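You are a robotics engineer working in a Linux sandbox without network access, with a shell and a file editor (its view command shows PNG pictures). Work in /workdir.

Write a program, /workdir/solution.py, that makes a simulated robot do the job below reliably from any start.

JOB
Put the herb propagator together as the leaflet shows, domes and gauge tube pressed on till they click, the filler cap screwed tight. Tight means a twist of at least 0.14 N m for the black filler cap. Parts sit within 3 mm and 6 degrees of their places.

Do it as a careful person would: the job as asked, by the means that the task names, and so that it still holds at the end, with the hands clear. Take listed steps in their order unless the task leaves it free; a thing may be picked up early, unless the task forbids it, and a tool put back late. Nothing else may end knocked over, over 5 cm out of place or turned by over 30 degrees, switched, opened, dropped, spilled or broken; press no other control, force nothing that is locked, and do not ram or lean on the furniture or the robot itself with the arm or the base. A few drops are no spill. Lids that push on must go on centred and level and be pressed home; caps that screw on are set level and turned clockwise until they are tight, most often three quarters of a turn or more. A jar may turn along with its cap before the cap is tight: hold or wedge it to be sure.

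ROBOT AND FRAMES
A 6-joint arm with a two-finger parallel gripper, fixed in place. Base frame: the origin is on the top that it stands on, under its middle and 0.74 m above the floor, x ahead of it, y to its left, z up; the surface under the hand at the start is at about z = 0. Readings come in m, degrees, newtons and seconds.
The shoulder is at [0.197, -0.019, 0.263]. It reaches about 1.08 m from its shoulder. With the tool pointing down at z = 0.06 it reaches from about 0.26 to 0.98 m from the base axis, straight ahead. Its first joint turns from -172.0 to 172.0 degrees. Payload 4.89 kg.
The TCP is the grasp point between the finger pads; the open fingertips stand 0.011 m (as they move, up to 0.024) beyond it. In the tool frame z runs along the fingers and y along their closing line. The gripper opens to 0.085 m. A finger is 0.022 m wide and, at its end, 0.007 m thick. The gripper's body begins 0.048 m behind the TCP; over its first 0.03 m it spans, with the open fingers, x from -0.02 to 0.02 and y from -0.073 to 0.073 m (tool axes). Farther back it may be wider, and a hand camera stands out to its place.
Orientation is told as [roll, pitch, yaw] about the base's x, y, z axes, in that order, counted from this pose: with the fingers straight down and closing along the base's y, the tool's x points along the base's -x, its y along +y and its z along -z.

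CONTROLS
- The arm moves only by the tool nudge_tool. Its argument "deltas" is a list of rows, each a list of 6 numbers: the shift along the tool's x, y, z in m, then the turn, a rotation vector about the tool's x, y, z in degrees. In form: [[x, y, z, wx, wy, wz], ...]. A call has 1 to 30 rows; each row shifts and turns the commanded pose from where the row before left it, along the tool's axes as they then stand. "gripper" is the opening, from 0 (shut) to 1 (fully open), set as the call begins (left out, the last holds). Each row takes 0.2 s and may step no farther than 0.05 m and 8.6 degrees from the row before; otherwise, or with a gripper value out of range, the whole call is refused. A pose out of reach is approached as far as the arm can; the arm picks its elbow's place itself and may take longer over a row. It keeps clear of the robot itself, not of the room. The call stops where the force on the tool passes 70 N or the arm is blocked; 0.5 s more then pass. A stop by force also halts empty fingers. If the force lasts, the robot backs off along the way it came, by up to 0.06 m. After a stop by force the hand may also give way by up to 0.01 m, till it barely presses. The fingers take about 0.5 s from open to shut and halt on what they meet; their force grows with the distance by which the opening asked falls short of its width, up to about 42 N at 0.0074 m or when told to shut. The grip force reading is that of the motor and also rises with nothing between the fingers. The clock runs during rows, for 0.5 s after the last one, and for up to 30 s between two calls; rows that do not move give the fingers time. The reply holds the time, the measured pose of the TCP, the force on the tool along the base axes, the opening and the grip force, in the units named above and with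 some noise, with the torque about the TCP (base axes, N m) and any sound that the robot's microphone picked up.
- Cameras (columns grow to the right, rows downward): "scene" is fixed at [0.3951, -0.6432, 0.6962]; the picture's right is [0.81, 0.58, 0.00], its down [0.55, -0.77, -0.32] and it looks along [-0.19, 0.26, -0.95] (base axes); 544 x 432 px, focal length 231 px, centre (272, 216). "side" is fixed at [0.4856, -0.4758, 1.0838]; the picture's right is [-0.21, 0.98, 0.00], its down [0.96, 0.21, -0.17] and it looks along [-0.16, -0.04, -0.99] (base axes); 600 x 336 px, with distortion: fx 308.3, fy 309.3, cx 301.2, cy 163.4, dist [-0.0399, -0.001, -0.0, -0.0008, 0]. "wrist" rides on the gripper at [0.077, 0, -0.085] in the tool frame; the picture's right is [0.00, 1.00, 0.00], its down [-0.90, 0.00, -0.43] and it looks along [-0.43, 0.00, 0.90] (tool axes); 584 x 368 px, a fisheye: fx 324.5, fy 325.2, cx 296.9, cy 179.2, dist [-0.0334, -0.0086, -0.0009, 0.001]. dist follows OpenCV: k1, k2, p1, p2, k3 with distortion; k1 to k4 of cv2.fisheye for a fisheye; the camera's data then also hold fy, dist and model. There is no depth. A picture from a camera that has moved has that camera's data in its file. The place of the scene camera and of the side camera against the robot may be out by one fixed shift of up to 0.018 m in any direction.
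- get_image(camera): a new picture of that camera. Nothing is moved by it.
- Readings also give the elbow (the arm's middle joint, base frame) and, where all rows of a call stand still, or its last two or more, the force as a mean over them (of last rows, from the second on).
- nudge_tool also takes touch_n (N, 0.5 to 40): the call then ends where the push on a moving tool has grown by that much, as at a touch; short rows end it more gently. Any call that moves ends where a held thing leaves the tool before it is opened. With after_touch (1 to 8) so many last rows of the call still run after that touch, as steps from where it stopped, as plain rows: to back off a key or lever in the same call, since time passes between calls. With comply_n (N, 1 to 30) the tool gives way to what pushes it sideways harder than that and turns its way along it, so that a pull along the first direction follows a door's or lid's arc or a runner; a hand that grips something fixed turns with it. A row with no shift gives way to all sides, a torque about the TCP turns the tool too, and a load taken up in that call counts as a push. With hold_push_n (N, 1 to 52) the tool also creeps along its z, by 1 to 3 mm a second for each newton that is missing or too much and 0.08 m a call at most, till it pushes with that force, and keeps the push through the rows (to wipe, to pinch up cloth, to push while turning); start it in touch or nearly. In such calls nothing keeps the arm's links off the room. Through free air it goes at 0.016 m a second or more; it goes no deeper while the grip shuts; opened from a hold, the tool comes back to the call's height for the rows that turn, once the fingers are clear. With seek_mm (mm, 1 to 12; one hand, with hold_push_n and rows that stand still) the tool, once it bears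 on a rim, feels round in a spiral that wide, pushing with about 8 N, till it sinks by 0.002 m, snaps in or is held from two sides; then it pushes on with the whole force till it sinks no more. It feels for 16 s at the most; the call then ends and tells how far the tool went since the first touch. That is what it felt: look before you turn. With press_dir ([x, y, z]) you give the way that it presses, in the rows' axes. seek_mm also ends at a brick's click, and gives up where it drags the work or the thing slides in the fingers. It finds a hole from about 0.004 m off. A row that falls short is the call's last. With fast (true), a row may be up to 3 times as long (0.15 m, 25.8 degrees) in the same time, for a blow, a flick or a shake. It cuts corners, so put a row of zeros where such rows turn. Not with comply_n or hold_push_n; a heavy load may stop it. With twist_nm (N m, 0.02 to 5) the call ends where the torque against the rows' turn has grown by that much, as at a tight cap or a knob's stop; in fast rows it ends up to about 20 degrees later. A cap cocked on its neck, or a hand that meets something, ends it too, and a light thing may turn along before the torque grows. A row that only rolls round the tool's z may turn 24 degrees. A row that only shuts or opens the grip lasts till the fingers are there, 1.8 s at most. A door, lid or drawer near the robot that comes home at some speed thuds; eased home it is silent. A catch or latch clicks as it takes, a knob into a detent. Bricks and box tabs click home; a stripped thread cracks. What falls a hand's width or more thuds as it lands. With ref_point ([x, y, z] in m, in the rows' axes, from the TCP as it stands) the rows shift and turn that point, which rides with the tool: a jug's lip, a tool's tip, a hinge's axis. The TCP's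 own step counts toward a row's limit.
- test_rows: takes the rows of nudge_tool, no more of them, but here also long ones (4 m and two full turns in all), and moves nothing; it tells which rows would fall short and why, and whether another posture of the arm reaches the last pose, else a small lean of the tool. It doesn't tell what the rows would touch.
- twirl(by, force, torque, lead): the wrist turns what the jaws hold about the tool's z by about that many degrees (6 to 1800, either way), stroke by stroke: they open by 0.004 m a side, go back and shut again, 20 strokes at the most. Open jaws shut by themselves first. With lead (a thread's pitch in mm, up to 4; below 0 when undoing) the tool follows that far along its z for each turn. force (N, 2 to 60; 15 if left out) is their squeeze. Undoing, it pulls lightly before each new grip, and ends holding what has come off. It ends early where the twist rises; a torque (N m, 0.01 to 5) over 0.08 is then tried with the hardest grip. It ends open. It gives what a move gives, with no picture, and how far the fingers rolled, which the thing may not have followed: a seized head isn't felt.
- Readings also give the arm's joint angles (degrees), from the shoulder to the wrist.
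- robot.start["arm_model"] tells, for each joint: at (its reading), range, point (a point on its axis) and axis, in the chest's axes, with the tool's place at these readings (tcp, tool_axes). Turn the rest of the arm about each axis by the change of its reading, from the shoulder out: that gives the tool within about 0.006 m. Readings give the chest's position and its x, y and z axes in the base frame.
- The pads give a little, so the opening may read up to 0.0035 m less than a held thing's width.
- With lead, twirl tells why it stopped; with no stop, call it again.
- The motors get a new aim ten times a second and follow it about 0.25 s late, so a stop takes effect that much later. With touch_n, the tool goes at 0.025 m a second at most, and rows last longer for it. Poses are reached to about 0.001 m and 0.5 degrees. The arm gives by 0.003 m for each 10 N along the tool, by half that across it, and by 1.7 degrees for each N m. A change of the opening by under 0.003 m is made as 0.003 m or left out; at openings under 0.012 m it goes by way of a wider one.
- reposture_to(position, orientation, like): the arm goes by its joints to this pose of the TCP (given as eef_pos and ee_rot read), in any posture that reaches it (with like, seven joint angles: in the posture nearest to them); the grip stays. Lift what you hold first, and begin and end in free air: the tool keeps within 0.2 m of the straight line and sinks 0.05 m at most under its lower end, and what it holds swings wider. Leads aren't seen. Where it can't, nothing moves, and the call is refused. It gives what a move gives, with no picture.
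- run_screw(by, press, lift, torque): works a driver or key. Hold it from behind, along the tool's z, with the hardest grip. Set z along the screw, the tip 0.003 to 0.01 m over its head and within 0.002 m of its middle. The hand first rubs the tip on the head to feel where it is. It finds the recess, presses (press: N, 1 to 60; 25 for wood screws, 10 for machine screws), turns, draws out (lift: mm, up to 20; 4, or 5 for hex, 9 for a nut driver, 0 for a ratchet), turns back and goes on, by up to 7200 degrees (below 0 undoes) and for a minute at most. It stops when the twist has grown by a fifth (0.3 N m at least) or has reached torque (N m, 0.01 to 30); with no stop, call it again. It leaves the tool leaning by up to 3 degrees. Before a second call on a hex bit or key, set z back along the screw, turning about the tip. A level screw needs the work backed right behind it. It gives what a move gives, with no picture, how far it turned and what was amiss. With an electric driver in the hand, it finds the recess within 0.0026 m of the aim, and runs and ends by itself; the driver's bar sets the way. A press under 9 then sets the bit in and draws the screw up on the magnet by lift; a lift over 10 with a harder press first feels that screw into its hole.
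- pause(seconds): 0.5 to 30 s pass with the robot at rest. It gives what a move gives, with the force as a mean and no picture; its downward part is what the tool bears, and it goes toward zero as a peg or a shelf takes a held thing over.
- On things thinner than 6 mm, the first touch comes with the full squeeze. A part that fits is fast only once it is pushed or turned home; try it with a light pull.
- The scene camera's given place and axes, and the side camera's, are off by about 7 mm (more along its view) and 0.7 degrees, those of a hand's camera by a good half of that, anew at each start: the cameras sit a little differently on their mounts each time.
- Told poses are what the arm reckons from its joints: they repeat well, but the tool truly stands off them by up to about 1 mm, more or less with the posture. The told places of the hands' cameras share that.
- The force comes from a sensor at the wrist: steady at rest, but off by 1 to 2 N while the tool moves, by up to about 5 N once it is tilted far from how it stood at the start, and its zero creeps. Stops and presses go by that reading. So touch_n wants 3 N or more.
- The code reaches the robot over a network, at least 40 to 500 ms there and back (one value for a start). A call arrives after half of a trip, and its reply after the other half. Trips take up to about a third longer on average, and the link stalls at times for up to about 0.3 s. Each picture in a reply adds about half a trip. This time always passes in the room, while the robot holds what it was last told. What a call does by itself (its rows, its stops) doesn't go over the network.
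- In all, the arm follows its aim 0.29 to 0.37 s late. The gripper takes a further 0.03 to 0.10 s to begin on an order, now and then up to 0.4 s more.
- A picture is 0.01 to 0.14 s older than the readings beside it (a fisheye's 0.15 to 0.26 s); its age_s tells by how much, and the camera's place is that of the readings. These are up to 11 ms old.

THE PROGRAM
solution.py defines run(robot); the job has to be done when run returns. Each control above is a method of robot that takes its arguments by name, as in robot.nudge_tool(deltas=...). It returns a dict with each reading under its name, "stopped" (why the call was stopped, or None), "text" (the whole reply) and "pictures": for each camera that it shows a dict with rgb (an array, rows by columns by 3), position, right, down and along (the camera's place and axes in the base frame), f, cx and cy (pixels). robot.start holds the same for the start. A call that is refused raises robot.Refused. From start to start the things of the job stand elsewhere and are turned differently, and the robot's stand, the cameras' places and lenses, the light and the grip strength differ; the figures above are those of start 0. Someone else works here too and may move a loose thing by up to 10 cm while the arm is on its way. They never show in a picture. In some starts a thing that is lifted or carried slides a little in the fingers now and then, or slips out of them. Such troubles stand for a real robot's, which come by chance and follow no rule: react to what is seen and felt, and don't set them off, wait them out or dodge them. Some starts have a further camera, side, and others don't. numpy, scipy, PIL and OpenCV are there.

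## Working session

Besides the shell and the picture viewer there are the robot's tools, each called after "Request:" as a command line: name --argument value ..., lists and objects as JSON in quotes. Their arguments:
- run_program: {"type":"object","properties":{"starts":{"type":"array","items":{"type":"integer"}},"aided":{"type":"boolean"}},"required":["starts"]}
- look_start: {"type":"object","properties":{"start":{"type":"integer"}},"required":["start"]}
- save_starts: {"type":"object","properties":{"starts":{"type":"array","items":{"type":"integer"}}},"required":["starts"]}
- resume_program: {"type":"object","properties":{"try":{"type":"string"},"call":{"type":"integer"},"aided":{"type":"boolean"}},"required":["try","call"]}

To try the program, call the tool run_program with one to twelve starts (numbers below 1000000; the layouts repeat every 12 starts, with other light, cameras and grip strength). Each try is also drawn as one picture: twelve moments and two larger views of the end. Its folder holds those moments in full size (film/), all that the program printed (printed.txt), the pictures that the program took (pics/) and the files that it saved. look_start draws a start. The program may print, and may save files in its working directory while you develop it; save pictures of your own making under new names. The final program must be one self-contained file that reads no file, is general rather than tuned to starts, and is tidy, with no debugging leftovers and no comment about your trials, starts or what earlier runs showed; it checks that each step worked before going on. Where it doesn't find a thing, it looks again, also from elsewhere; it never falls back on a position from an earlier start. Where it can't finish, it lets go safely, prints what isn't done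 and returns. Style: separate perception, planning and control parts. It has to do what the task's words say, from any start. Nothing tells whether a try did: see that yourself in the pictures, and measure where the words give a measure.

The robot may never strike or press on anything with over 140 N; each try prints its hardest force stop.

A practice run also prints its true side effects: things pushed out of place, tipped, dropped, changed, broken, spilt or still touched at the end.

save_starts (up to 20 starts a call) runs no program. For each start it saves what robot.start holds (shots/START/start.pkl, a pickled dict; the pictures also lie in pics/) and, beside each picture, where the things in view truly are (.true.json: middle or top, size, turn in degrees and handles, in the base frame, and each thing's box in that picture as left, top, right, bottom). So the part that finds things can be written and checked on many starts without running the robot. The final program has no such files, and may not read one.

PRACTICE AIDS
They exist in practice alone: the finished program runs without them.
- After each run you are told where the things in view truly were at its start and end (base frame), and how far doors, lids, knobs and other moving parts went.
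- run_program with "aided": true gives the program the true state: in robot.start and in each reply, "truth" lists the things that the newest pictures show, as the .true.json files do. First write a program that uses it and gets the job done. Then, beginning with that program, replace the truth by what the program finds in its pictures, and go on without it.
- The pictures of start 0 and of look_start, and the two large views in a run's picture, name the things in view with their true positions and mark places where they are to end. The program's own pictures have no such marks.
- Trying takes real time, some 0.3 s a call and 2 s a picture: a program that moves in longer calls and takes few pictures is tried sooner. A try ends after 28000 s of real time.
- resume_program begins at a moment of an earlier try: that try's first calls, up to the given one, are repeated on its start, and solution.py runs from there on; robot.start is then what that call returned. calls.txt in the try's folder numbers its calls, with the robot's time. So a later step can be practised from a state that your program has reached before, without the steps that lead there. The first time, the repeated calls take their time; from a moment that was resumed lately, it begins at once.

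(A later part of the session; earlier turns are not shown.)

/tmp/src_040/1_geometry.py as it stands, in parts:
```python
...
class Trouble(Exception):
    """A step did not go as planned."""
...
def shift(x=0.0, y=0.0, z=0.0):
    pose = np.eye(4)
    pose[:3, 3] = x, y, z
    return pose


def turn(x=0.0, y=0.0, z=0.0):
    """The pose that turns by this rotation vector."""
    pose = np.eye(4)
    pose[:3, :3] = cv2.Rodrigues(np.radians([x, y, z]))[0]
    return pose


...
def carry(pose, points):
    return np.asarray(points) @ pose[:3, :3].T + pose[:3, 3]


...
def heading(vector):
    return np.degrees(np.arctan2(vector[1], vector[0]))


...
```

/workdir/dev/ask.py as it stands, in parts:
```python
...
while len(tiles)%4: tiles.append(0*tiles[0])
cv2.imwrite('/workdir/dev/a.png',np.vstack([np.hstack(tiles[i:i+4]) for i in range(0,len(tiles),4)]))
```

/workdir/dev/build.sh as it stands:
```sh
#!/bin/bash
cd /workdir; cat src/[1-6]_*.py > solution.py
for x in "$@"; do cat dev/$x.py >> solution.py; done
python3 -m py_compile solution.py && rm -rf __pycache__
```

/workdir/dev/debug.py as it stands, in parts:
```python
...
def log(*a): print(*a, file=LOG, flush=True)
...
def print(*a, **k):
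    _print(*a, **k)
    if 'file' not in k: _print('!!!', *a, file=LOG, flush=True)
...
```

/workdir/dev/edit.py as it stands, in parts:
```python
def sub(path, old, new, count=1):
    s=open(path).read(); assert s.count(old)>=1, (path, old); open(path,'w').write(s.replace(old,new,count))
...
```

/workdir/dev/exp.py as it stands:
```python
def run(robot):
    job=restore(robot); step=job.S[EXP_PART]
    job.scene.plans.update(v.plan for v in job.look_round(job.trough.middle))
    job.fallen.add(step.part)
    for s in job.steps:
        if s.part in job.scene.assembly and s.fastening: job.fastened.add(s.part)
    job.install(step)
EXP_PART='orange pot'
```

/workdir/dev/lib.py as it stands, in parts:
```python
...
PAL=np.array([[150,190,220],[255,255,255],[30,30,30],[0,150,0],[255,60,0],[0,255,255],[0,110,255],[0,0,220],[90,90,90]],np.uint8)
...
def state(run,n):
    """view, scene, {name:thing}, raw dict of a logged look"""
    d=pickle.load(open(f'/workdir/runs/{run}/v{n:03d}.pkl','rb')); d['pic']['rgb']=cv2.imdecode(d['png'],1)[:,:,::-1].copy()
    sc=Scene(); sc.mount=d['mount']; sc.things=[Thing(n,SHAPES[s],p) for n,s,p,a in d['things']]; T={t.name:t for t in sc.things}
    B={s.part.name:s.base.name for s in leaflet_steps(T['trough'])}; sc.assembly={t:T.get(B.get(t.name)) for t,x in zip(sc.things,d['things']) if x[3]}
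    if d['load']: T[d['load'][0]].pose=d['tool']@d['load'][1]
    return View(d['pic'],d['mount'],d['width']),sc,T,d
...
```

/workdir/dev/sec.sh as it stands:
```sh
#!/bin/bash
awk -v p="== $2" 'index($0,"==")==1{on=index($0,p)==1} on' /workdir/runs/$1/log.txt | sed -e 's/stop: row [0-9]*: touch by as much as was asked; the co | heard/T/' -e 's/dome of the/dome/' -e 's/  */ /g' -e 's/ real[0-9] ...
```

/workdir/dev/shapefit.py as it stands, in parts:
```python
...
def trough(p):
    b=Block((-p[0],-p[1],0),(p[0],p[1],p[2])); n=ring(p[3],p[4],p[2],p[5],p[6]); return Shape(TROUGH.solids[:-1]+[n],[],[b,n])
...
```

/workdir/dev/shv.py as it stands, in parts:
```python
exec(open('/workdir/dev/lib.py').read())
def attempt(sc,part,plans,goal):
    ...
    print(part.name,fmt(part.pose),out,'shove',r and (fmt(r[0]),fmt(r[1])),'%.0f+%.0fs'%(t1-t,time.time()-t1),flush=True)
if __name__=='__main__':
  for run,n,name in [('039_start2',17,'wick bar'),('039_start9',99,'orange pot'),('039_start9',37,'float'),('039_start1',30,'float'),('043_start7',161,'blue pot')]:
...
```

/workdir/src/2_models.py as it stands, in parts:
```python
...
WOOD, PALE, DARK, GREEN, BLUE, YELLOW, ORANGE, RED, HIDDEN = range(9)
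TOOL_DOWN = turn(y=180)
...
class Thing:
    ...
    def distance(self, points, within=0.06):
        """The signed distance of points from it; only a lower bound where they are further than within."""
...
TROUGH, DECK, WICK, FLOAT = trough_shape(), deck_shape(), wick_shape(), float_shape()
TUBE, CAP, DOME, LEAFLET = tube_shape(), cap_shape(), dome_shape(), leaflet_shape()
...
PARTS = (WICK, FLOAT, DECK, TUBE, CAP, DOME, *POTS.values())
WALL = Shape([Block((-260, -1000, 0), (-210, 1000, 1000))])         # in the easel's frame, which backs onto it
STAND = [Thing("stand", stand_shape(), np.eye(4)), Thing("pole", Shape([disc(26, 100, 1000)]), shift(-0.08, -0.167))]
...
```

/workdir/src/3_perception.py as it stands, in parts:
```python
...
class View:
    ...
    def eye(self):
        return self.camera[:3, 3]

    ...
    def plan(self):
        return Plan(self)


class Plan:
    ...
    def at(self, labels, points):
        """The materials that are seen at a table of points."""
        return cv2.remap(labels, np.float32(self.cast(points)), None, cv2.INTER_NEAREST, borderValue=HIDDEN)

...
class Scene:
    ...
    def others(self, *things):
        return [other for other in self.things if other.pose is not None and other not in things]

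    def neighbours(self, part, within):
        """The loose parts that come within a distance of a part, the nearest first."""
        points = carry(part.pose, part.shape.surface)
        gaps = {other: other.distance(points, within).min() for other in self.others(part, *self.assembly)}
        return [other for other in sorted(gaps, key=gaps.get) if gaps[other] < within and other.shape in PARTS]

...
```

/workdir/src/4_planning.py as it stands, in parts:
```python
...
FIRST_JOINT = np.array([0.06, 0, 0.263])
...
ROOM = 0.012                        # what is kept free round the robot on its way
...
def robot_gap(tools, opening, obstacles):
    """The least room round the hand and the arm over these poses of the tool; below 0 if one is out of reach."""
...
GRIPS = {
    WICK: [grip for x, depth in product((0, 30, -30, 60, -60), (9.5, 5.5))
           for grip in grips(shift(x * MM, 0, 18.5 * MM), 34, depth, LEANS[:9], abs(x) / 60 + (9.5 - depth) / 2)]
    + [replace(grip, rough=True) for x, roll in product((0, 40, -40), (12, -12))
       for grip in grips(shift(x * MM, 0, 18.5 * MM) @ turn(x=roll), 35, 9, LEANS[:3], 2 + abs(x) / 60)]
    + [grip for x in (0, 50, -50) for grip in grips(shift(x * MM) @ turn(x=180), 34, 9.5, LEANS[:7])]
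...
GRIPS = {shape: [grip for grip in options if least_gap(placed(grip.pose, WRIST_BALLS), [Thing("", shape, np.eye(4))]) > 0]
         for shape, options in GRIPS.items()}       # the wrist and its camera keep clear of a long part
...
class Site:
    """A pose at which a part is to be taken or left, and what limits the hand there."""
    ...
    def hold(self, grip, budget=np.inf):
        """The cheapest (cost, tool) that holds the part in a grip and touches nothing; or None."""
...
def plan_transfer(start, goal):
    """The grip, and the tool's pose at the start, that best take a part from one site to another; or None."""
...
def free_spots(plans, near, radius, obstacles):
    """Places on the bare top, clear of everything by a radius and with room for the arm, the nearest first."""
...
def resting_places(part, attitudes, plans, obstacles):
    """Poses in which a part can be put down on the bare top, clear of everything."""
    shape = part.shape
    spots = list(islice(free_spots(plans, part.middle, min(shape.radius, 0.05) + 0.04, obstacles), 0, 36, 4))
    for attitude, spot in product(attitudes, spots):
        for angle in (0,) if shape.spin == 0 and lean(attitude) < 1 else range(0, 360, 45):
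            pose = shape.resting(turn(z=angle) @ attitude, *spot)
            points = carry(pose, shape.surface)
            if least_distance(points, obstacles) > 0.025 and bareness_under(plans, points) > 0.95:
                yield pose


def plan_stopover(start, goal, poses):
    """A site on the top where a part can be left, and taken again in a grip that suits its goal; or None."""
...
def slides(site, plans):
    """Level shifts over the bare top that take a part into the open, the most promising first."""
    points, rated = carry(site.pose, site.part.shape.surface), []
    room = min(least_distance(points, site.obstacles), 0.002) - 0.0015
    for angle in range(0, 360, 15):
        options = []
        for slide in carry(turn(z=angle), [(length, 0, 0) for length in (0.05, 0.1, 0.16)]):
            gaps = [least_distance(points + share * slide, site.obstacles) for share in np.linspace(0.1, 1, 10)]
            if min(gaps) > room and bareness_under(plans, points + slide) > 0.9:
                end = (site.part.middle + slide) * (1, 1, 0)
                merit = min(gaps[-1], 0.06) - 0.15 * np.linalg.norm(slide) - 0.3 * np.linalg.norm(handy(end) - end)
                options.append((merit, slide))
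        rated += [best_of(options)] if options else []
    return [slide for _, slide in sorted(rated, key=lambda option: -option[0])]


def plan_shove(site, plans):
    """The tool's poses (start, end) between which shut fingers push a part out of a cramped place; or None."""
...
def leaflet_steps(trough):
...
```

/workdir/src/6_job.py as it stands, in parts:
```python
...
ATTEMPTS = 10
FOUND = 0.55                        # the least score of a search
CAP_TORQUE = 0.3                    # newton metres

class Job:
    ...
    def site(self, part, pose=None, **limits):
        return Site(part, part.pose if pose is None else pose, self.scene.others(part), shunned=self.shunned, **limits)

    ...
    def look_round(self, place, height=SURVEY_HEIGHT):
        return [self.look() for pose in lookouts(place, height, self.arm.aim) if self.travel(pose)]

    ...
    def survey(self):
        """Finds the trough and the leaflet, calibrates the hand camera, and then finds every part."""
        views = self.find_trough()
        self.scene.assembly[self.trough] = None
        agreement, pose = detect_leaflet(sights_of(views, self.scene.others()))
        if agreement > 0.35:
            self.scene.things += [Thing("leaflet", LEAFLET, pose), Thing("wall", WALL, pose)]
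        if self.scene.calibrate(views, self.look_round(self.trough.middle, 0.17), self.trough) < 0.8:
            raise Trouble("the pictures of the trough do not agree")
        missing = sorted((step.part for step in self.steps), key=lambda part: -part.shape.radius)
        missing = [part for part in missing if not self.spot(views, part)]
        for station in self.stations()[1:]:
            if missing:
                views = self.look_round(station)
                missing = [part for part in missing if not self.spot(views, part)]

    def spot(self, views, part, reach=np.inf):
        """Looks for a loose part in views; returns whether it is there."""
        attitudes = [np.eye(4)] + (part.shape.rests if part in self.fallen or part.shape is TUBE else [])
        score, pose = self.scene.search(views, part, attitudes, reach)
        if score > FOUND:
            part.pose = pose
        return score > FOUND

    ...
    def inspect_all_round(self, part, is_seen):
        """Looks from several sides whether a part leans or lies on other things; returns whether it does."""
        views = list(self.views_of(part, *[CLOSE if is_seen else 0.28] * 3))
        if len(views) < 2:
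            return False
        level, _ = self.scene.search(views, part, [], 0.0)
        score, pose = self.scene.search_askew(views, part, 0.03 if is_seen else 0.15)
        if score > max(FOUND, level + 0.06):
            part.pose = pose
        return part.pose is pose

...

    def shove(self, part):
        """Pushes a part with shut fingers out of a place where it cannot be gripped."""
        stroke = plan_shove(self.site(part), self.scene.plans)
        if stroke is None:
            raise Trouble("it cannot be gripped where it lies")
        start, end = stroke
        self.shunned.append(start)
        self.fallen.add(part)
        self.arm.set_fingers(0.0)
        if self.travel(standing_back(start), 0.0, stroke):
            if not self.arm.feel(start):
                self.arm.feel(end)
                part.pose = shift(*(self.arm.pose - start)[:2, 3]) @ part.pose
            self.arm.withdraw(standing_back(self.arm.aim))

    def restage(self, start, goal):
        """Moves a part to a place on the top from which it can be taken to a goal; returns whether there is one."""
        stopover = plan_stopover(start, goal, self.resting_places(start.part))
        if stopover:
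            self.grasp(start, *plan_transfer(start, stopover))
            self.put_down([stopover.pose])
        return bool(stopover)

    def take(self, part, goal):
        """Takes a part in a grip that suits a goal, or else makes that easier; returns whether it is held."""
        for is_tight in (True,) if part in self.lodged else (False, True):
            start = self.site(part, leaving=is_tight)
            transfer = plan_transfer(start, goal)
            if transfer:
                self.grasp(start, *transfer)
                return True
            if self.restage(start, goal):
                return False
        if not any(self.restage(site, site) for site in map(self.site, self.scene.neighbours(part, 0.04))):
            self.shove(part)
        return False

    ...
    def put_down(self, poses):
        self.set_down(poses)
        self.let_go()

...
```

View /workdir/runs/045_start2/film.png

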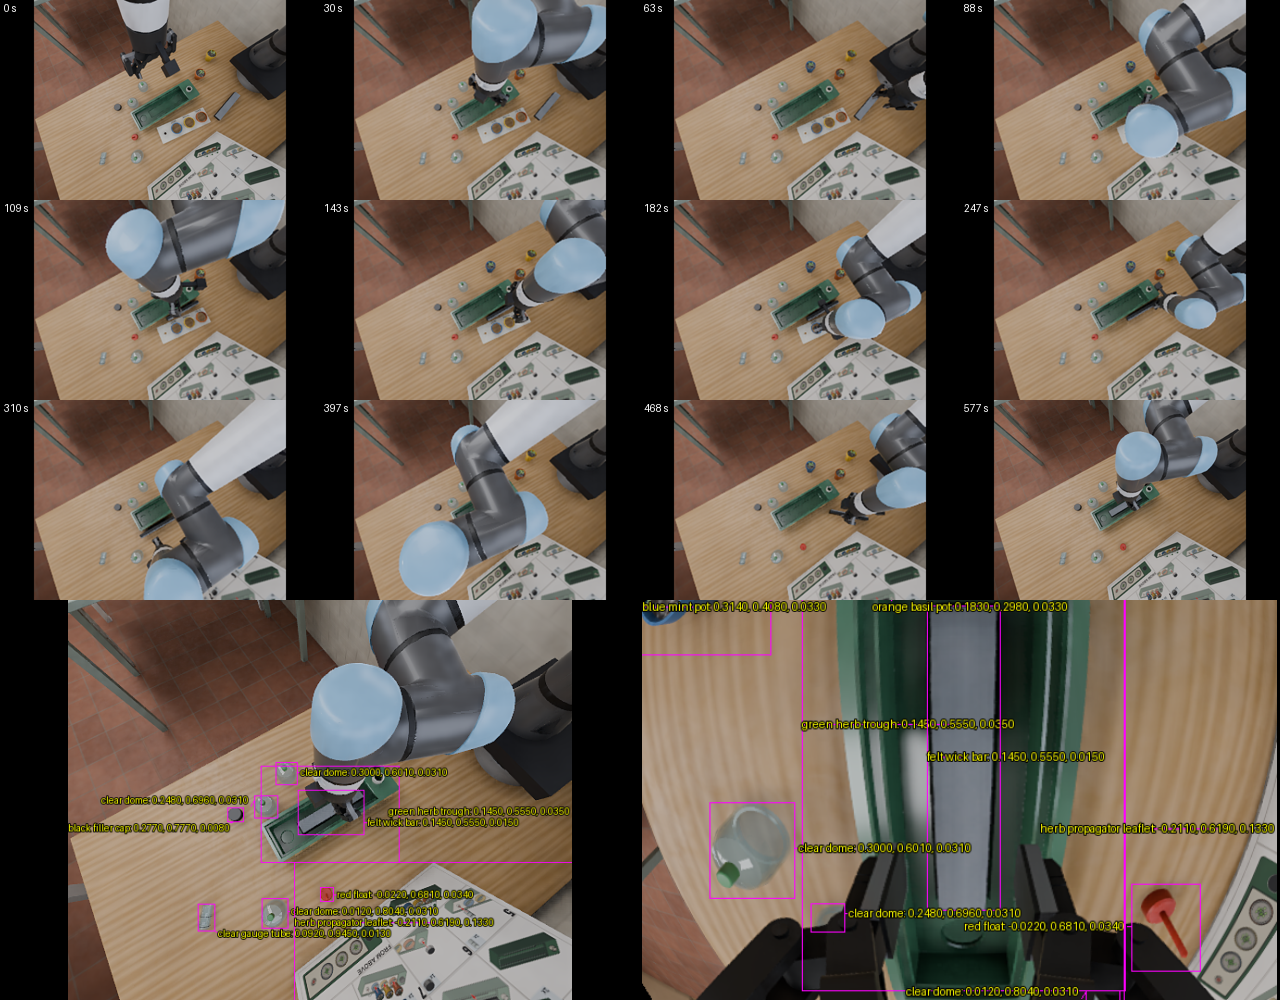

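```bash
cd /workdir && cat > dev/top.py <<'E'
# top.py run looks... -> union of WOOD labels on the table plane
import sys; exec(open('/workdir/dev/lib.py').read())
def picture(run,ns):
    vs=[state(run,n) for n in ns]; sc=vs[-1][1]
    x,y=np.meshgrid(np.arange(-0.6,1.2,0.005),np.arange(1.2,-1.2,-0.005)); P=np.stack([x,y,0*x],-1)
    L=np.array([v.plan.at(v.plan.labels,P) for v,*_ in vs])
    im=np.full(x.shape+(3,),90,np.uint8)
    for l in L: im[l!=HIDDEN]=PAL[l[l!=HIDDEN]]
    im[(L==WOOD).any(0)]=PAL[WOOD]
    for t in sc.others():
        if t.shape is WALL: continue
        c=carry(t.pose,t.shape.corners)[:,:2]; h=cv2.convexHull(np.int32(np.c_[(c[:,0]+0.6)/0.005,(1.2-c[:,1])/0.005])); cv2.polylines(im,[h],True,(255,0,255),1)
    cv2.putText(im,run,(3,14),0,.45,(0,0,255),1)
    return im
if __name__=='__main__':
    ims=[picture(a.split(':')[0],eval(a.split(':')[1])) for a in sys.argv[1:]]
    per=min(4,len(ims))
    while len(ims)%per: ims.append(0*ims[0])
    cv2.imwrite('/workdir/dev/a.png',np.vstack([np.hstack(ims[i:i+per]) for i in range(0,len(ims),per)]))
E
ls runs | tr '\n' ' ' | tail -c 900; python3 dev/top.py "045_start2:range(1,9)" $(for s in 72 73 74 75 76 77 78; do echo "035_start$s:range(1,11)"; done)
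```

```text
30_start49 030_start50 030_start51 030_start52 030_start53 030_start54 030_start55 030_start56 030_start57 030_start58 030_start59 031_start10 031_start11 031_start3 031_start9 032_start49 032_start52 032_start60 032_start61 032_start62 032_start63 032_start64 032_start65 032_start66 032_start68 032_start69 032_start71 033_start68 034_start68 035_start72 035_start73 035_start74 035_start75 035_start76 035_start77 035_start78 035_start79 035_start80 035_start81 035_start82 035_start83 036_start81 037_start81 038_start81 039_start0 039_start1 039_start2 039_start3 039_start5 039_start6 039_start7 039_start9 040_start84 040_start85 040_start86 040_start87 040_start88 040_start89 040_start90 040_start91 040_start92 040_start93 040_start94 040_start95 041_start6 042_start6 043_start0 043_start1 043_start2 043_start3 043_start5 043_start6 043_start7 043_start9 044_start7 045_start2 046_start9 
```

View /workdir/dev/a.png

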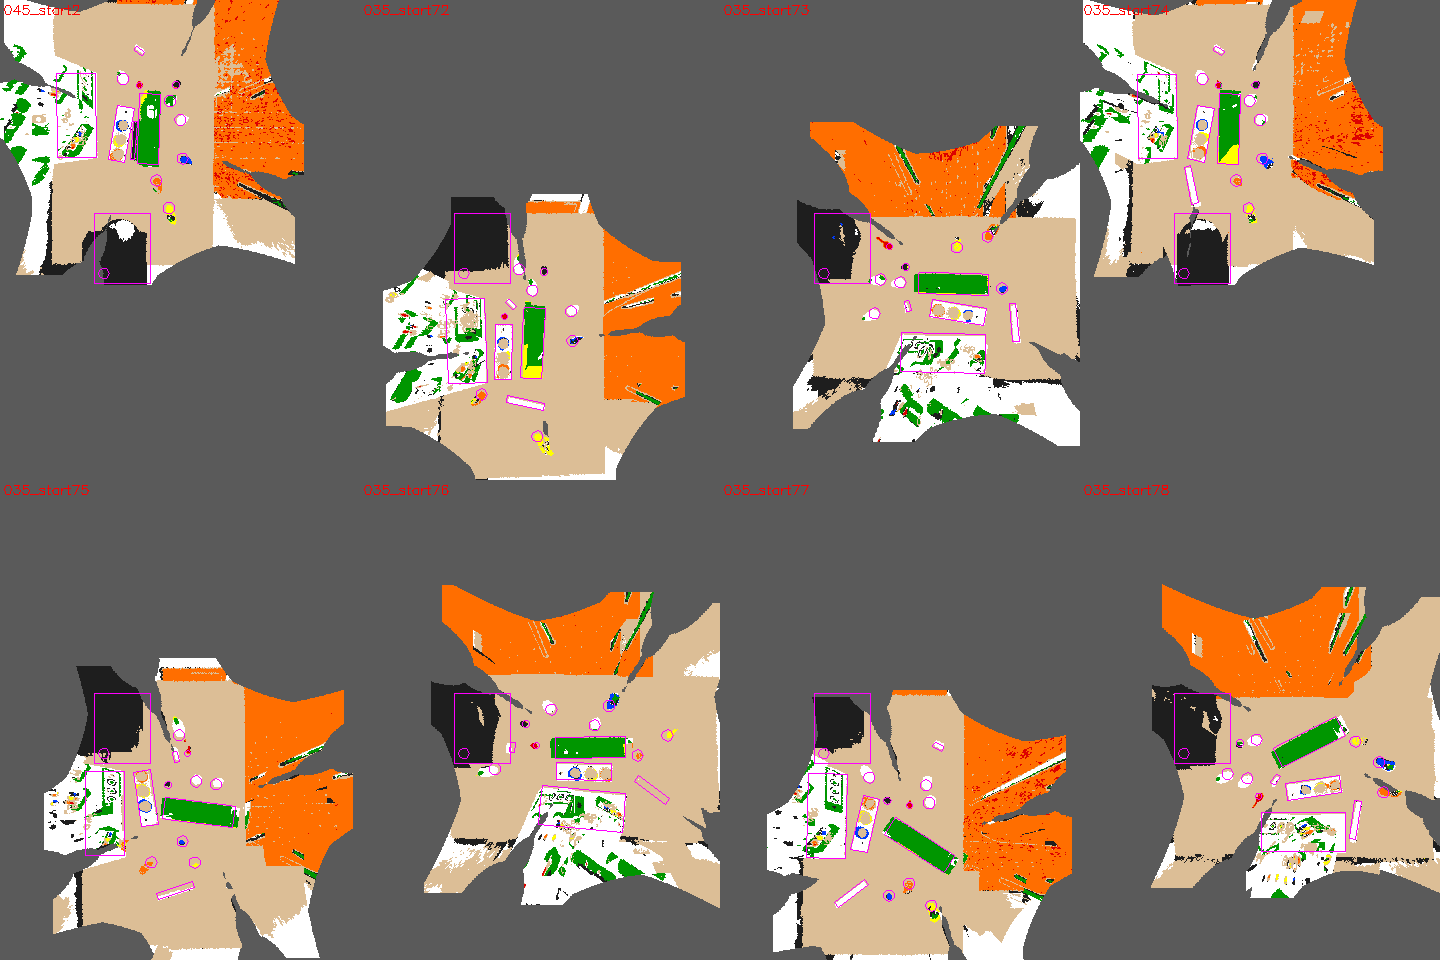

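```bash
cd /workdir; dev/sec.sh 043_start1 "blue pot" | grep -v "^ fit" | head -70; cat dev/feas.py dev/edit.py; grep -n "plans" src/*.py
```

```text
== blue pot call 524
 look 138 (792.1 -234.2 148.0 | h150.1 lean0.2) call 526 t902
 search blue pot 0.83 (808.8 -243.0 0.0 | h0.0 lean0.0) err[0.8 -0.0 0.0] tilt0 0.2s
 grasp blue pot 0 (808.8 -243.0 62.5 | h150.0 lean0.0) gap30.5
 look 139 (808.3 -242.4 97.8 | h150.1 lean0.2) call 530 t908
 look 140 (808.7 -242.6 62.3 | h150.1 lean0.2) call 532 t910
 look 141 (808.7 -242.6 62.6 | h150.1 lean0.2) call 535 t914
 width 55.5
 MODE early
 DROP blue pot tilt14 (768.4 -260.6 117.6 | h-2.3 lean13.5) call 538
!!! LANDED blue pot off96 z26 tilt 76
!!! blue pot: dropped
 look 142 (753.6 -243.7 148.0 | h150.1 lean0.3) call 543 t924
 search blue pot 0.46 (808.0 -354.2 59.1 | h-24.6 lean34.0) err[-10.7 6.5 5.7] tilt76 0.6s
 look 143 (712.4 -253.1 227.8 | h-180.0 lean0.2) call 546 t927
 search blue pot 0.63 (774.5 -340.6 17.1 | h-25.2 lean75.4) err[1.4 -1.2 -0.6] tilt76 0.7s
 look 144 (784.4 -353.8 140.0 | h180.0 lean0.0) call 549 t930
 search blue pot 0.70 (774.2 -340.4 17.1 | h-25.2 lean75.4) err[1.1 -1.0 -0.6] tilt76 1.0s
 look 145 (784.4 -353.8 140.0 | h180.0 lean0.0) call 552 t932
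 look 146 (802.4 -335.1 139.6 | h90.1 lean0.1) call 555 t936
 look 147 (821.1 -353.3 140.2 | h0.2 lean0.1) call 558 t940
 search blue pot 0.73 (773.8 -340.7 17.1 | h-25.1 lean75.4) err[0.7 -1.3 -0.6] tilt76 0.6s
 askew blue pot 3 0.75 (773.4 -340.5 18.2 | h50.9 lean75.8) err[0.4 -1.1 0.4] tilt76 4.7s
 grasp blue pot 11 (822.6 -363.1 43.1 | h-25.2 lean0.4) gap14.2
 look 148 (822.3 -362.6 77.4 | h-25.4 lean0.4) call 562 t952
 look 149 (820.4 -362.5 42.7 | h-25.4 lean0.4) call 564 t955
 look 150 (820.4 -362.4 42.9 | h-25.4 lean0.4) call 567 t959
 width 55.9
!!! blue pot: there is no place to put it down
 look 151 (817.1 -343.8 140.1 | h29.9 lean0.1) call 572 t979
 search blue pot 0.73 (766.4 -352.2 17.1 | h-35.2 lean75.4) err[-0.5 -0.6 -0.6] tilt76 0.6s
 look 152 (808.3 -360.4 139.9 | h29.9 lean0.1) call 575 t981
 look 153 (783.1 -354.1 139.9 | h120.1 lean0.1) call 578 t985
 look 154 (775.9 -378.9 140.0 | h-150.1 lean0.1) call 581 t989
 search blue pot 0.71 (767.2 -351.9 17.1 | h-35.3 lean75.4) err[0.2 -0.4 -0.6] tilt76 1.0s
 askew blue pot 3 0.71 (766.9 -351.7 18.0 | h42.3 lean75.7) err[0.0 -0.2 0.1] tilt76 4.5s
 grasp blue pot 11 (808.4 -385.5 42.7 | h-31.3 lean14.5) gap14.5
 look 155 (803.7 -391.9 76.4 | h-31.2 lean14.5) call 586 t1009
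 look 156 (807.1 -384.2 41.7 | h-31.2 lean14.5) call 588 t1012
 look 157 (808.5 -384.6 43.1 | h-31.7 lean14.4) call 592 t1016
 width 55.5
!!! blue pot: there is no place to put it down
 look 158 (807.6 -360.5 140.0 | h29.8 lean0.3) call 597 t1037
 search blue pot 0.73 (768.2 -349.7 17.5 | h-33.4 lean75.7) err[0.1 -1.0 0.7] tilt76 0.6s
 look 159 (809.7 -357.5 139.8 | h29.8 lean0.2) call 600 t1040
 look 160 (785.0 -350.2 140.2 | h120.1 lean0.2) call 603 t1043
 look 161 (778.2 -374.9 139.8 | h-150.2 lean0.2) call 606 t1047
 search blue pot 0.72 (768.3 -349.6 17.5 | h-33.6 lean75.7) err[0.1 -1.1 0.7] tilt76 0.6s
 askew blue pot 3 0.72 (768.1 -349.5 17.6 | h-34.9 lean76.1) err[-0.1 -1.0 0.5] tilt76 5.5s
 grasp blue pot 11 (816.8 -374.1 41.7 | h-40.4 lean29.1) gap6.6
 look 162 (826.6 -359.8 71.2 | h-40.2 lean29.1) call 610 t1064
 look 163 (815.4 -373.9 41.2 | h-40.2 lean29.1) call 612 t1067
 look 164 (815.4 -374.0 41.3 | h-40.7 lean29.1) call 615 t1070
 width 55.5
 stop: row 5: touch by as much as was asked; the com | heard None (512.4 -360.5 57.4 | h-178.7 lean75.1) [2.7, 1.0, 2.4] w55.5
 bears at -0.4
 look 165 (491.6 -343.6 147.6 | h120.0 lean0.0) call 624 t1093
 search blue pot 0.84 (500.9 -361.4 -0.4 | h-149.9 lean0.1) err[-0.1 -1.4 -0.4] tilt0 1.9s
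 look 166 (491.9 -345.7 147.6 | h120.1 lean0.1) call 627 t1095
 look 167 (484.6 -371.3 147.2 | h-149.8 lean0.0) call 630 t1099
 look 168 (516.6 -352.0 147.3 | h30.2 lean0.1) call 633 t1105
 search blue pot 0.82 (500.8 -361.3 -0.4 | h-150.0 lean0.1) err[-0.2 -1.3 -0.4] tilt0 1.1s
 askew blue pot 3 0.83 (500.9 -361.2 0.0 | h-0.0 lean0.1) err[-0.2 -1.2 0.0] tilt0 11.5s
 grasp blue pot 0 (500.9 -361.5 62.1 | h120.1 lean0.1) gap21.7
 look 169 (501.0 -361.7 97.1 | h120.2 lean0.1) call 637 t1120
 look 170 (500.8 -361.7 61.3 | h120.2 lean0.1) call 639 t1123
 look 171 (500.8 -361.7 61.5 | h120.2 lean0.1) call 642 t1127
 width 54.8
 look 172 (498.5 -219.6 151.9 | h133.8 lean0.1) call 645 t1130
 INHAND blue pot moved(tool) [ 1.4 -0.2 -0. ] tilt 0 vs 0 w54.8
exec(open('dev/lib.py').read())
def plan_route(*a): return next(routes(*a),None)
def show(a,b,tr):
    g,tool=tr; pl=b.hold(g)[1]; p=a.part
    ok=plan_route(tool,shift(z=.05)@pl,g.width,a.obstacles,Load(p,inverse(tool)@a.pose,g.width)) is not None
    return '#%d %d°%.0f>%d°%.0f%s'%(GRIPS[p.shape].index(g),round(lean(tool@TOOL_DOWN)),1000*a.gap(tool,g.width),round(lean(pl@TOOL_DOWN)),1000*b.gap(pl,g.width),'' if ok else ' NOROUTE')
for l in map(int,sys.argv[1:]):
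    sc,steps=layout(l); out='%2d'%l; t=time.time(); s={7:19}.get(l,l)
    P0=np.array([x.part.middle[:2] for x in steps]); bareness=lambda pl,sp,r: float(np.linalg.norm(P0-sp,axis=1).min()<.15); home=shift(*steps[0].base.middle[:2],.25)@turn(z=heading(steps[0].base.middle))@TOOL_DOWN
    for st in steps:
        p=st.part; ob=sc.others(p); a,b=Site(p,p.pose,ob),Site(p,st.goal,ob,True,True); tr=plan_transfer(a,b); out+=' | '+p.name[:4]
        v=next((v for v in islice(viewpoints(p.middle,.2,home,ob),12) if plan_route(home,v,.085,sc.others())),None)
        if v is None: out+=' NOVIEW'
        if tr is None:
            so=plan_stopover(a,b,list(islice(free_spots([],p.middle,p.shape.radius+.04,ob),0,36,4)))
            if so is None: out+=' NONE(p%d,g%d)'%(sum(bool(a.hold(g)) for g in GRIPS[p.shape]),sum(bool(b.hold(g)) for g in GRIPS[p.shape]))
            else:
                c=replace(a,pose=so.pose); tr=plan_transfer(a,so); out+=show(a,so,tr)+' VIA '+show(c,b,plan_transfer(c,b))
        else: out+=show(a,b,tr)
        if tr and plan_route(home,standing_back(tr[1]),min(.085,tr[0].width+.018),sc.others()) is None: out+=' NOWAYTOPICK'
        p.pose=st.goal
    print(out,'%.0fs'%(time.time()-t))
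def sub(path, old, new, count=1):
    s=open(path).read(); assert s.count(old)>=1, (path, old); open(path,'w').write(s.replace(old,new,count))
G='/workdir/src/1_geometry.py'; M='/workdir/src/2_models.py'; C='/workdir/src/5_control.py'; J='/workdir/src/6_job.py'; P='/workdir/src/3_perception.py'; L='/workdir/src/4_planning.py'
src/3_perception.py:242:    """How well the plans bear out a shape at a pose (0 to 1), the near and clear ones counting most."""
src/3_perception.py:320:def bareness_under(plans, points):
src/3_perception.py:321:    """Under what share of the points the plans show the bare wooden top."""
src/3_perception.py:322:    seen = np.array([plan.at(plan.labels, points[None] * (1, 1, 0))[0] for plan in plans])
src/3_perception.py:326:def bareness(plans, spot, radius):
src/3_perception.py:329:    return bareness_under(plans, np.array(list(product(spot[0] + ticks, spot[1] + ticks, [0]))))
src/3_perception.py:510:        self.plans = set()                          # what has been seen of the top
src/3_perception.py:577:        self.plans.update(view.plan for view in views)
src/4_planning.py:324:def free_spots(plans, near, radius, obstacles):
src/4_planning.py:332:        if bareness(plans, (x, y), radius) > 0.95 and robot_gap([hand], 0.05, obstacles) > 2 * ROOM:
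src/4_planning.py:336:def resting_places(part, attitudes, plans, obstacles):
src/4_planning.py:339:    spots = list(islice(free_spots(plans, part.middle, min(shape.radius, 0.05) + 0.04, obstacles), 0, 36, 4))
src/4_planning.py:344:            if least_distance(points, obstacles) > 0.025 and bareness_under(plans, points) > 0.95:
src/4_planning.py:361:def slides(site, plans):
src/4_planning.py:369:            if min(gaps) > room and bareness_under(plans, points + slide) > 0.9:
src/4_planning.py:377:def plan_shove(site, plans):
src/4_planning.py:383:    for slide, share in product(slides(site, plans), (0.4, 0.7)):
src/6_job.py:67:        return [centre] + [place for place in map(handy, places) if bareness(self.scene.plans, place, 0.15) > 0.6]
src/6_job.py:78:        plans = [view.plan for view in views]
src/6_job.py:80:            if bareness(plans, place, 0.15) < 0.3 and np.linalg.norm((place - self.arm.aim[:3, 3])[:2]) > 0.1:
src/6_job.py:83:            plans += [view.plan for view in views]
src/6_job.py:233:        stroke = plan_shove(self.site(part), self.scene.plans)
src/6_job.py:339:        return resting_places(part, attitudes, self.scene.plans, self.scene.others(part))
```

```bash
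cd /workdir && cat > /tmp/e1.py <<'E'
from edit import *
sub(P,'''def bareness_under(plans, points):
    """Under what share of the points the plans show the bare wooden top."""
    seen = np.array([plan.at(plan.labels, points[None] * (1, 1, 0))[0] for plan in plans])
    return (seen == WOOD).any(0).mean()


def bareness(plans, spot, radius):
    """How much of the square round a spot is bare."""
    ticks = np.linspace(-0.8, 0.8, 7) * radius
    return bareness_under(plans, np.array(list(product(spot[0] + ticks, spot[1] + ticks, [0]))))
''','''class Top:
    """What is known of the table top. A wall can look like its wood, so it is only trusted where things stood."""

    def __init__(self, views=()):
        self.plans, self.extent = {view.plan for view in views}, np.zeros((1, 1, 2), np.float32)

    def note(self, views):
        self.plans.update(view.plan for view in views)

    def extend(self, thing):
        """Takes in the ground on which a thing stands."""
        corners = carry(thing.pose, thing.shape.solids[0].corners)
        feet = corners[corners[:, 2] < corners[:, 2].min() + 0.005, :2]
        self.extent = cv2.convexHull(np.float32(np.vstack([self.extent[:, 0], feet])))

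    def depth(self, spot):
        """How far a spot lies within the trusted ground; below 0 outside it."""
        return cv2.pointPolygonTest(self.extent, (float(spot[0]), float(spot[1])), True)

    def bareness_under(self, points):
        """Under what share of the points bare wood has been seen."""
        seen = np.array([plan.at(plan.labels, points[None] * (1, 1, 0))[0] for plan in self.plans])
        return (seen == WOOD).any(0).mean()

    def bareness(self, spot, radius):
        """How much of the square round a spot is bare."""
        ticks = np.linspace(-0.8, 0.8, 7) * radius
        return self.bareness_under(np.array(list(product(spot[0] + ticks, spot[1] + ticks, [0]))))
''')
sub(P,'''        self.plans = set()                          # what has been seen of the top
''','''        self.top = Top()
''')
sub(P,'self.plans.update(view.plan for view in views)\n        near, poses','self.top.note(views)\n        near, poses')
sub(L,'def free_spots(plans, near','def free_spots(top, near')
sub(L,'''        if bareness(plans, (x, y), radius) > 0.95 and robot_gap([hand], 0.05, obstacles) > 2 * ROOM:
''','''        if top.depth((x, y)) > 0 and top.bareness((x, y), radius) > 0.95 and robot_gap([hand], 0.05, obstacles) > 0.024:
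''')
sub(L,'def resting_places(part, attitudes, plans,','def resting_places(part, attitudes, top,')
sub(L,'free_spots(plans, part.middle','free_spots(top, part.middle')
sub(L,'bareness_under(plans, points) > 0.95','top.bareness_under(points) > 0.95')
sub(L,'def slides(site, plans)','def slides(site, top)')
sub(L,'''            if min(gaps) > room and bareness_under(plans, points + slide) > 0.9:
                end = (site.part.middle + slide) * (1, 1, 0)
''','''            end = (site.part.middle + slide) * (1, 1, 0)
            is_on_top = top.depth(end) > min(0.0, top.depth(site.part.middle)) - 0.02
            if min(gaps) > room and is_on_top and top.bareness_under(points + slide) > 0.9:
''')
sub(L,'def plan_shove(site, plans)','def plan_shove(site, top)')
sub(L,'slides(site, plans)','slides(site, top)')
sub(J,'bareness(self.scene.plans, place, 0.15)','self.scene.top.bareness(place, 0.15)')
sub(J,'''        plans = [view.plan for view in views]
''','''        top = Top(views)
''')
sub(J,'bareness(plans, place, 0.15) < 0.3','top.bareness(place, 0.15) < 0.3')
sub(J,'''            plans += [view.plan for view in views]
''','''            top.note(views)
''')
sub(J,'resting_places(part, attitudes, self.scene.plans,','resting_places(part, attitudes, self.scene.top,')
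sub(J,'''                missing = [part for part in missing if not self.spot(views, part)]

''','''                missing = [part for part in missing if not self.spot(views, part)]
        for thing in self.scene.others(*STAND):
            if thing.shape is not WALL:
                self.scene.top.extend(thing)

''')
sub(J,'''    def shove(self, part):
        """Pushes a part with shut fingers out of a place where it cannot be gripped."""
        stroke = plan_shove(self.site(part), self.scene.plans)
        if stroke is None:
            raise Trouble("it cannot be gripped where it lies")
        start, end = stroke
''','''    def shove(self, part, stroke):
        """Pushes a part along with shut fingers."""
        start, end = stroke
''')
sub(J,'''            self.put_down([stopover.pose])
        return bool(stopover)
''','''            self.put_down(chain([stopover.pose], self.resting_places(start.part)))
        return bool(stopover)

    def make_room(self, part):
        """Moves a neighbour that keeps the fingers from a part, or else pushes the part into the open."""
        stroke = plan_shove(self.site(part), self.scene.top)
        for other in self.scene.neighbours(part, 0.04):
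            freed = replace(self.site(part, leaving=True), obstacles=self.scene.others(part, other))
            if stroke is None or any(freed.hold(grip, 12) for grip in GRIPS[part.shape]):
                if self.restage(self.site(other), self.site(other)):
                    return
        if stroke is None:
            raise Trouble("it cannot be gripped where it lies")
        self.shove(part, stroke)
''')
sub(J,'''        if not any(self.restage(site, site) for site in map(self.site, self.scene.neighbours(part, 0.04))):
            self.shove(part)
''','''        self.make_room(part)
''')
E
PYTHONPATH=dev python3 /tmp/e1.py && dev/build.sh && cat > dev/feas.py <<'E'
# feas.py run... : offline dry run of the planner from the state after a logged survey
import sys; exec(open('/workdir/dev/lib.py').read())
def surveyed(run):
    n=int([l for l in open(f'/workdir/runs/{run}/log.txt').read().split('== wick')[1].split('\n') if l.startswith('  look')][0].split()[1])
    v,sc,T,d=state(run,n); sc.top.note([state(run,k)[0] for k in range(1,n)])
    for t in sc.others():
        if t.shape in PARTS+(TROUGH,LEAFLET): sc.top.extend(t)
    steps=leaflet_steps(T['trough'])
    for s in steps: s.part,s.base=T[s.part.name],T[s.base.name]
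    return sc,steps
if __name__=='__main__':
  for run in sys.argv[1:]:
    sc,steps=surveyed(run); out=run; t=time.time()
    for st in steps:
        p=st.part; ob=sc.others(p)
        if p.pose is None: out+=' | ?'; continue
        a,b=Site(p,p.pose,ob),Site(p,st.goal,ob,True,True); tr=plan_transfer(a,b); out+=' | '+p.name[:4]
        rp=list(resting_places(p,[np.eye(4)],sc.top,ob)); out+=' %d'%len(rp)
        if tr is None:
            so=plan_stopover(a,b,resting_places(p,[np.eye(4),*p.shape.rests],sc.top,ob)); out+=' VIA' if so else ' NONE'
        p.pose=st.goal
    print(out,'%.0fs'%(time.time()-t),flush=True)
E
(python3 dev/feas.py 035_start7{2,3,4,5,6,7} > /tmp/f1 2>&1 &  python3 dev/feas.py 035_start{78,79,80,81,82,83} > /tmp/f2 2>&1; wait); cat /tmp/f1 /tmp/f2
```

```text
035_start72 | wick 0 | floa 1 | pot  0 | gaug 1 VIA | fill 1 | oran 1 | yell 1 | blue 1 | dome 1 | dome 1 | dome 1 6s
035_start73 | wick 0 | floa 1 | pot  0 | gaug 1 VIA | fill 4 | oran 1 | yell 2 | blue 2 | dome 2 | dome 3 | dome 2 6s
035_start74 | wick 0 | floa 0 | pot  0 | gaug 0 NONE | fill 1 | oran 0 | yell 0 | blue 1 | dome 1 | dome 1 | dome 1 6s
035_start75 | wick 0 | floa 1 | pot  0 | gaug 2 VIA | fill 2 | oran 2 | yell 2 | blue 3 | dome 3 | dome 3 | dome 2 6s
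035_start76 | wick 6 | floa 2 | pot  0 | gaug 3 VIA | fill 3 | oran 2 | yell 2 | blue 2 | dome 3 | dome 3 | dome 3 5s
035_start77 | wick 4 | floa 2 | pot  0 | gaug 7 VIA | fill 7 | oran 5 | yell 5 | blue 3 | dome 6 | dome 5 | dome 5 5s
035_start78 | wick 2 | floa 2 | pot  0 | gaug 2 | fill 3 | oran 1 | yell 2 | blue 2 | dome 2 | dome 2 | dome 2 4s
035_start79 | wick 0 NONE | floa 1 | pot  0 | gaug 1 | fill 3 | oran 1 | yell 1 | blue 1 | dome 2 | dome 2 | dome 2 5s
035_start80 | wick 0 | floa 0 | pot  0 | gaug 1 VIA | fill 1 | oran 1 | yell 1 | blue 1 | dome 1 | dome 1 | dome 1 VIA 6s
035_start81 | wick 0 | floa 0 | pot  0 | gaug 0 | fill 0 | oran 1 | yell 1 | blue 1 | dome 1 | dome 1 | dome 1 5s
035_start82 | wick 2 | floa 1 | pot  2 | gaug 2 | fill 2 | oran 3 | yell 3 | blue 2 | dome 3 | dome 3 | dome 2 5s
035_start83 | wick 0 | floa 1 | pot  0 | gaug 2 VIA | fill 3 | oran 1 | yell 1 | blue 1 | dome 2 | dome 2 | dome 2 6s
```

```bash
cd /workdir && cat > /tmp/e2.py <<'E'
from edit import *
s=open(L).read(); a=s.index('def free_spots('); b=s.index('def resting_places(')
s=s[:a]+'''def free_spots(top, near, obstacles):
    """Places on the bare top with room for the arm, well apart; the near, open and surest ones first."""
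    grid = np.array(list(product(np.arange(-0.8, 0.8, 0.025), np.arange(-0.8, 0.8, 0.025), [0.01])))
    points = grid[abs(np.linalg.norm(grid, axis=1) - 0.58) < 0.2] + FIRST_JOINT * (1, 1, 0)
    room = np.min([thing.distance(points, 0.1) for thing in obstacles], 0)
    beyond = np.maximum([-top.depth(point) for point in points], 0)
    costs = np.linalg.norm(points - near, axis=1) + 3 * beyond + 8 * np.maximum(0.09 - room, 0)
    wanted, spots = (room > 0.055) & (beyond < 0.1), []
    for x, y, _ in points[wanted][np.argsort(costs[wanted])]:
        hand = shift(x, y, 0.05) @ turn(z=heading((x, y))) @ TOOL_DOWN
        if all(np.hypot(x - other[0], y - other[1]) > 0.06 for other in spots):
            if top.bareness((x, y), 0.07) > 0.95 and robot_gap([hand], 0.05, obstacles) > ROOM:
                spots.append((x, y))
                yield x, y


'''+s[b:]
open(L,'w').write(s)
sub(L,'''    shape = part.shape
    spots = list(islice(free_spots(top, part.middle, min(shape.radius, 0.05) + 0.04, obstacles), 0, 36, 4))
''','''    shape, spots = part.shape, list(islice(free_spots(top, part.middle, obstacles), 9))
''')
E
PYTHONPATH=dev python3 /tmp/e2.py; (python3 dev/feas.py 035_start7{2,3,4,5,6,7} > /tmp/f1 2>&1 &  python3 dev/feas.py 035_start{78,79,80,81,82,83} > /tmp/f2 2>&1; wait); cat /tmp/f1 /tmp/f2; dev/sec.sh 035_start79 wick | head
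```

```text
035_start72 | wick 24 | floa 9 | pot  6 | gaug 9 VIA | fill 9 | oran 9 | yell 9 | blue 9 | dome 9 | dome 9 | dome 9 6s
035_start73 | wick 24 | floa 9 | pot  7 | gaug 8 VIA | fill 8 | oran 8 | yell 8 | blue 8 | dome 8 | dome 8 | dome 8 7s
035_start74 | wick 18 | floa 8 | pot  0 | gaug 8 VIA | fill 8 | oran 8 | yell 8 | blue 9 | dome 9 | dome 9 | dome 9 6s
035_start75 | wick 16 | floa 9 | pot  2 | gaug 9 VIA | fill 8 | oran 9 | yell 8 | blue 9 | dome 9 | dome 9 | dome 9 6s
035_start76 | wick 26 | floa 9 | pot  6 | gaug 9 VIA | fill 9 | oran 8 | yell 9 | blue 9 | dome 9 | dome 9 | dome 9 5s
035_start77 | wick 16 | floa 8 | pot  2 | gaug 9 VIA | fill 7 | oran 7 | yell 9 | blue 7 | dome 8 | dome 8 | dome 8 5s
035_start78 | wick 14 | floa 9 | pot  2 | gaug 9 | fill 8 | oran 8 | yell 8 | blue 8 | dome 8 | dome 8 | dome 8 4s
035_start79 | wick 28 VIA | floa 9 | pot  6 | gaug 9 | fill 9 | oran 8 | yell 8 | blue 8 | dome 9 | dome 9 | dome 9 5s
035_start80 | wick 8 | floa 8 | pot  2 | gaug 8 VIA | fill 8 | oran 7 | yell 7 | blue 8 | dome 9 | dome 9 | dome 9 VIA 6s
035_start81 | wick 26 | floa 7 | pot  11 | gaug 7 | fill 7 | oran 7 | yell 7 | blue 7 | dome 8 | dome 8 | dome 9 5s
035_start82 | wick 18 | floa 9 | pot  12 | gaug 8 | fill 7 | oran 7 | yell 7 | blue 8 | dome 7 | dome 8 | dome 7 4s
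035_start83 | wick 30 | floa 9 | pot  8 | gaug 7 VIA | fill 7 | oran 7 | yell 7 | blue 7 | dome 8 | dome 8 | dome 8 6s
== wick bar call 25
 look 9 (62.2 -827.3 123.9 | h60.1 lean0.2) call 27 t55
 search wick bar 0.68 (55.6 -846.9 0.0 | h118.1 lean0.0) err[2.6 0.1 0.3] tilt0 1.6s
 fit yellow pot 1 0.83 >0.83 2.5 -1.6 0.0 err[1.1 -1.7 0.0] tilt0
 grasp wick bar 94 (59.4 -847.7 32.3 | h116.0 lean15.6) gap3.0
 look 10 (68.6 -849.6 66.0 | h115.9 lean15.4) call 31 t63
 fit wick bar 1 0.95 >0.95 -1.0 -0.4 0.2 err[1.6 -0.3 0.3] tilt0
 look 11 (58.1 -847.9 32.5 | h115.9 lean15.4) call 33 t66
 fit wick bar 1 0.95 >0.95 -0.0 -0.0 -0.1 err[1.6 -0.3 0.3] tilt0
 look 12 (58.2 -847.9 32.7 | h116.4 lean15.4) call 36 t69
```

```bash
cd /workdir && cat > /tmp/e3.py <<'E'
from edit import *
sub(J,'''FOUND = 0.55                        # the least score of a search
''','''FOUND, FOUND_ASKEW = 0.55, 0.45     # the least score of a search on the top, and of one among other things
''')
sub(J,'score > max(FOUND, level + 0.06)','score > max(FOUND_ASKEW, level + 0.06)')
sub('/workdir/dev/exp.py','''    job.scene.plans.update(v.plan for v in job.look_round(job.trough.middle))
''','''    job.scene.top.note(job.look_round(job.trough.middle))
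    for t in job.scene.others(*STAND):
        if t.shape is not WALL: job.scene.top.extend(t)
''')
E
PYTHONPATH=dev python3 /tmp/e3.py; dev/build.sh debug drop d3
```

```text
(no output)
```

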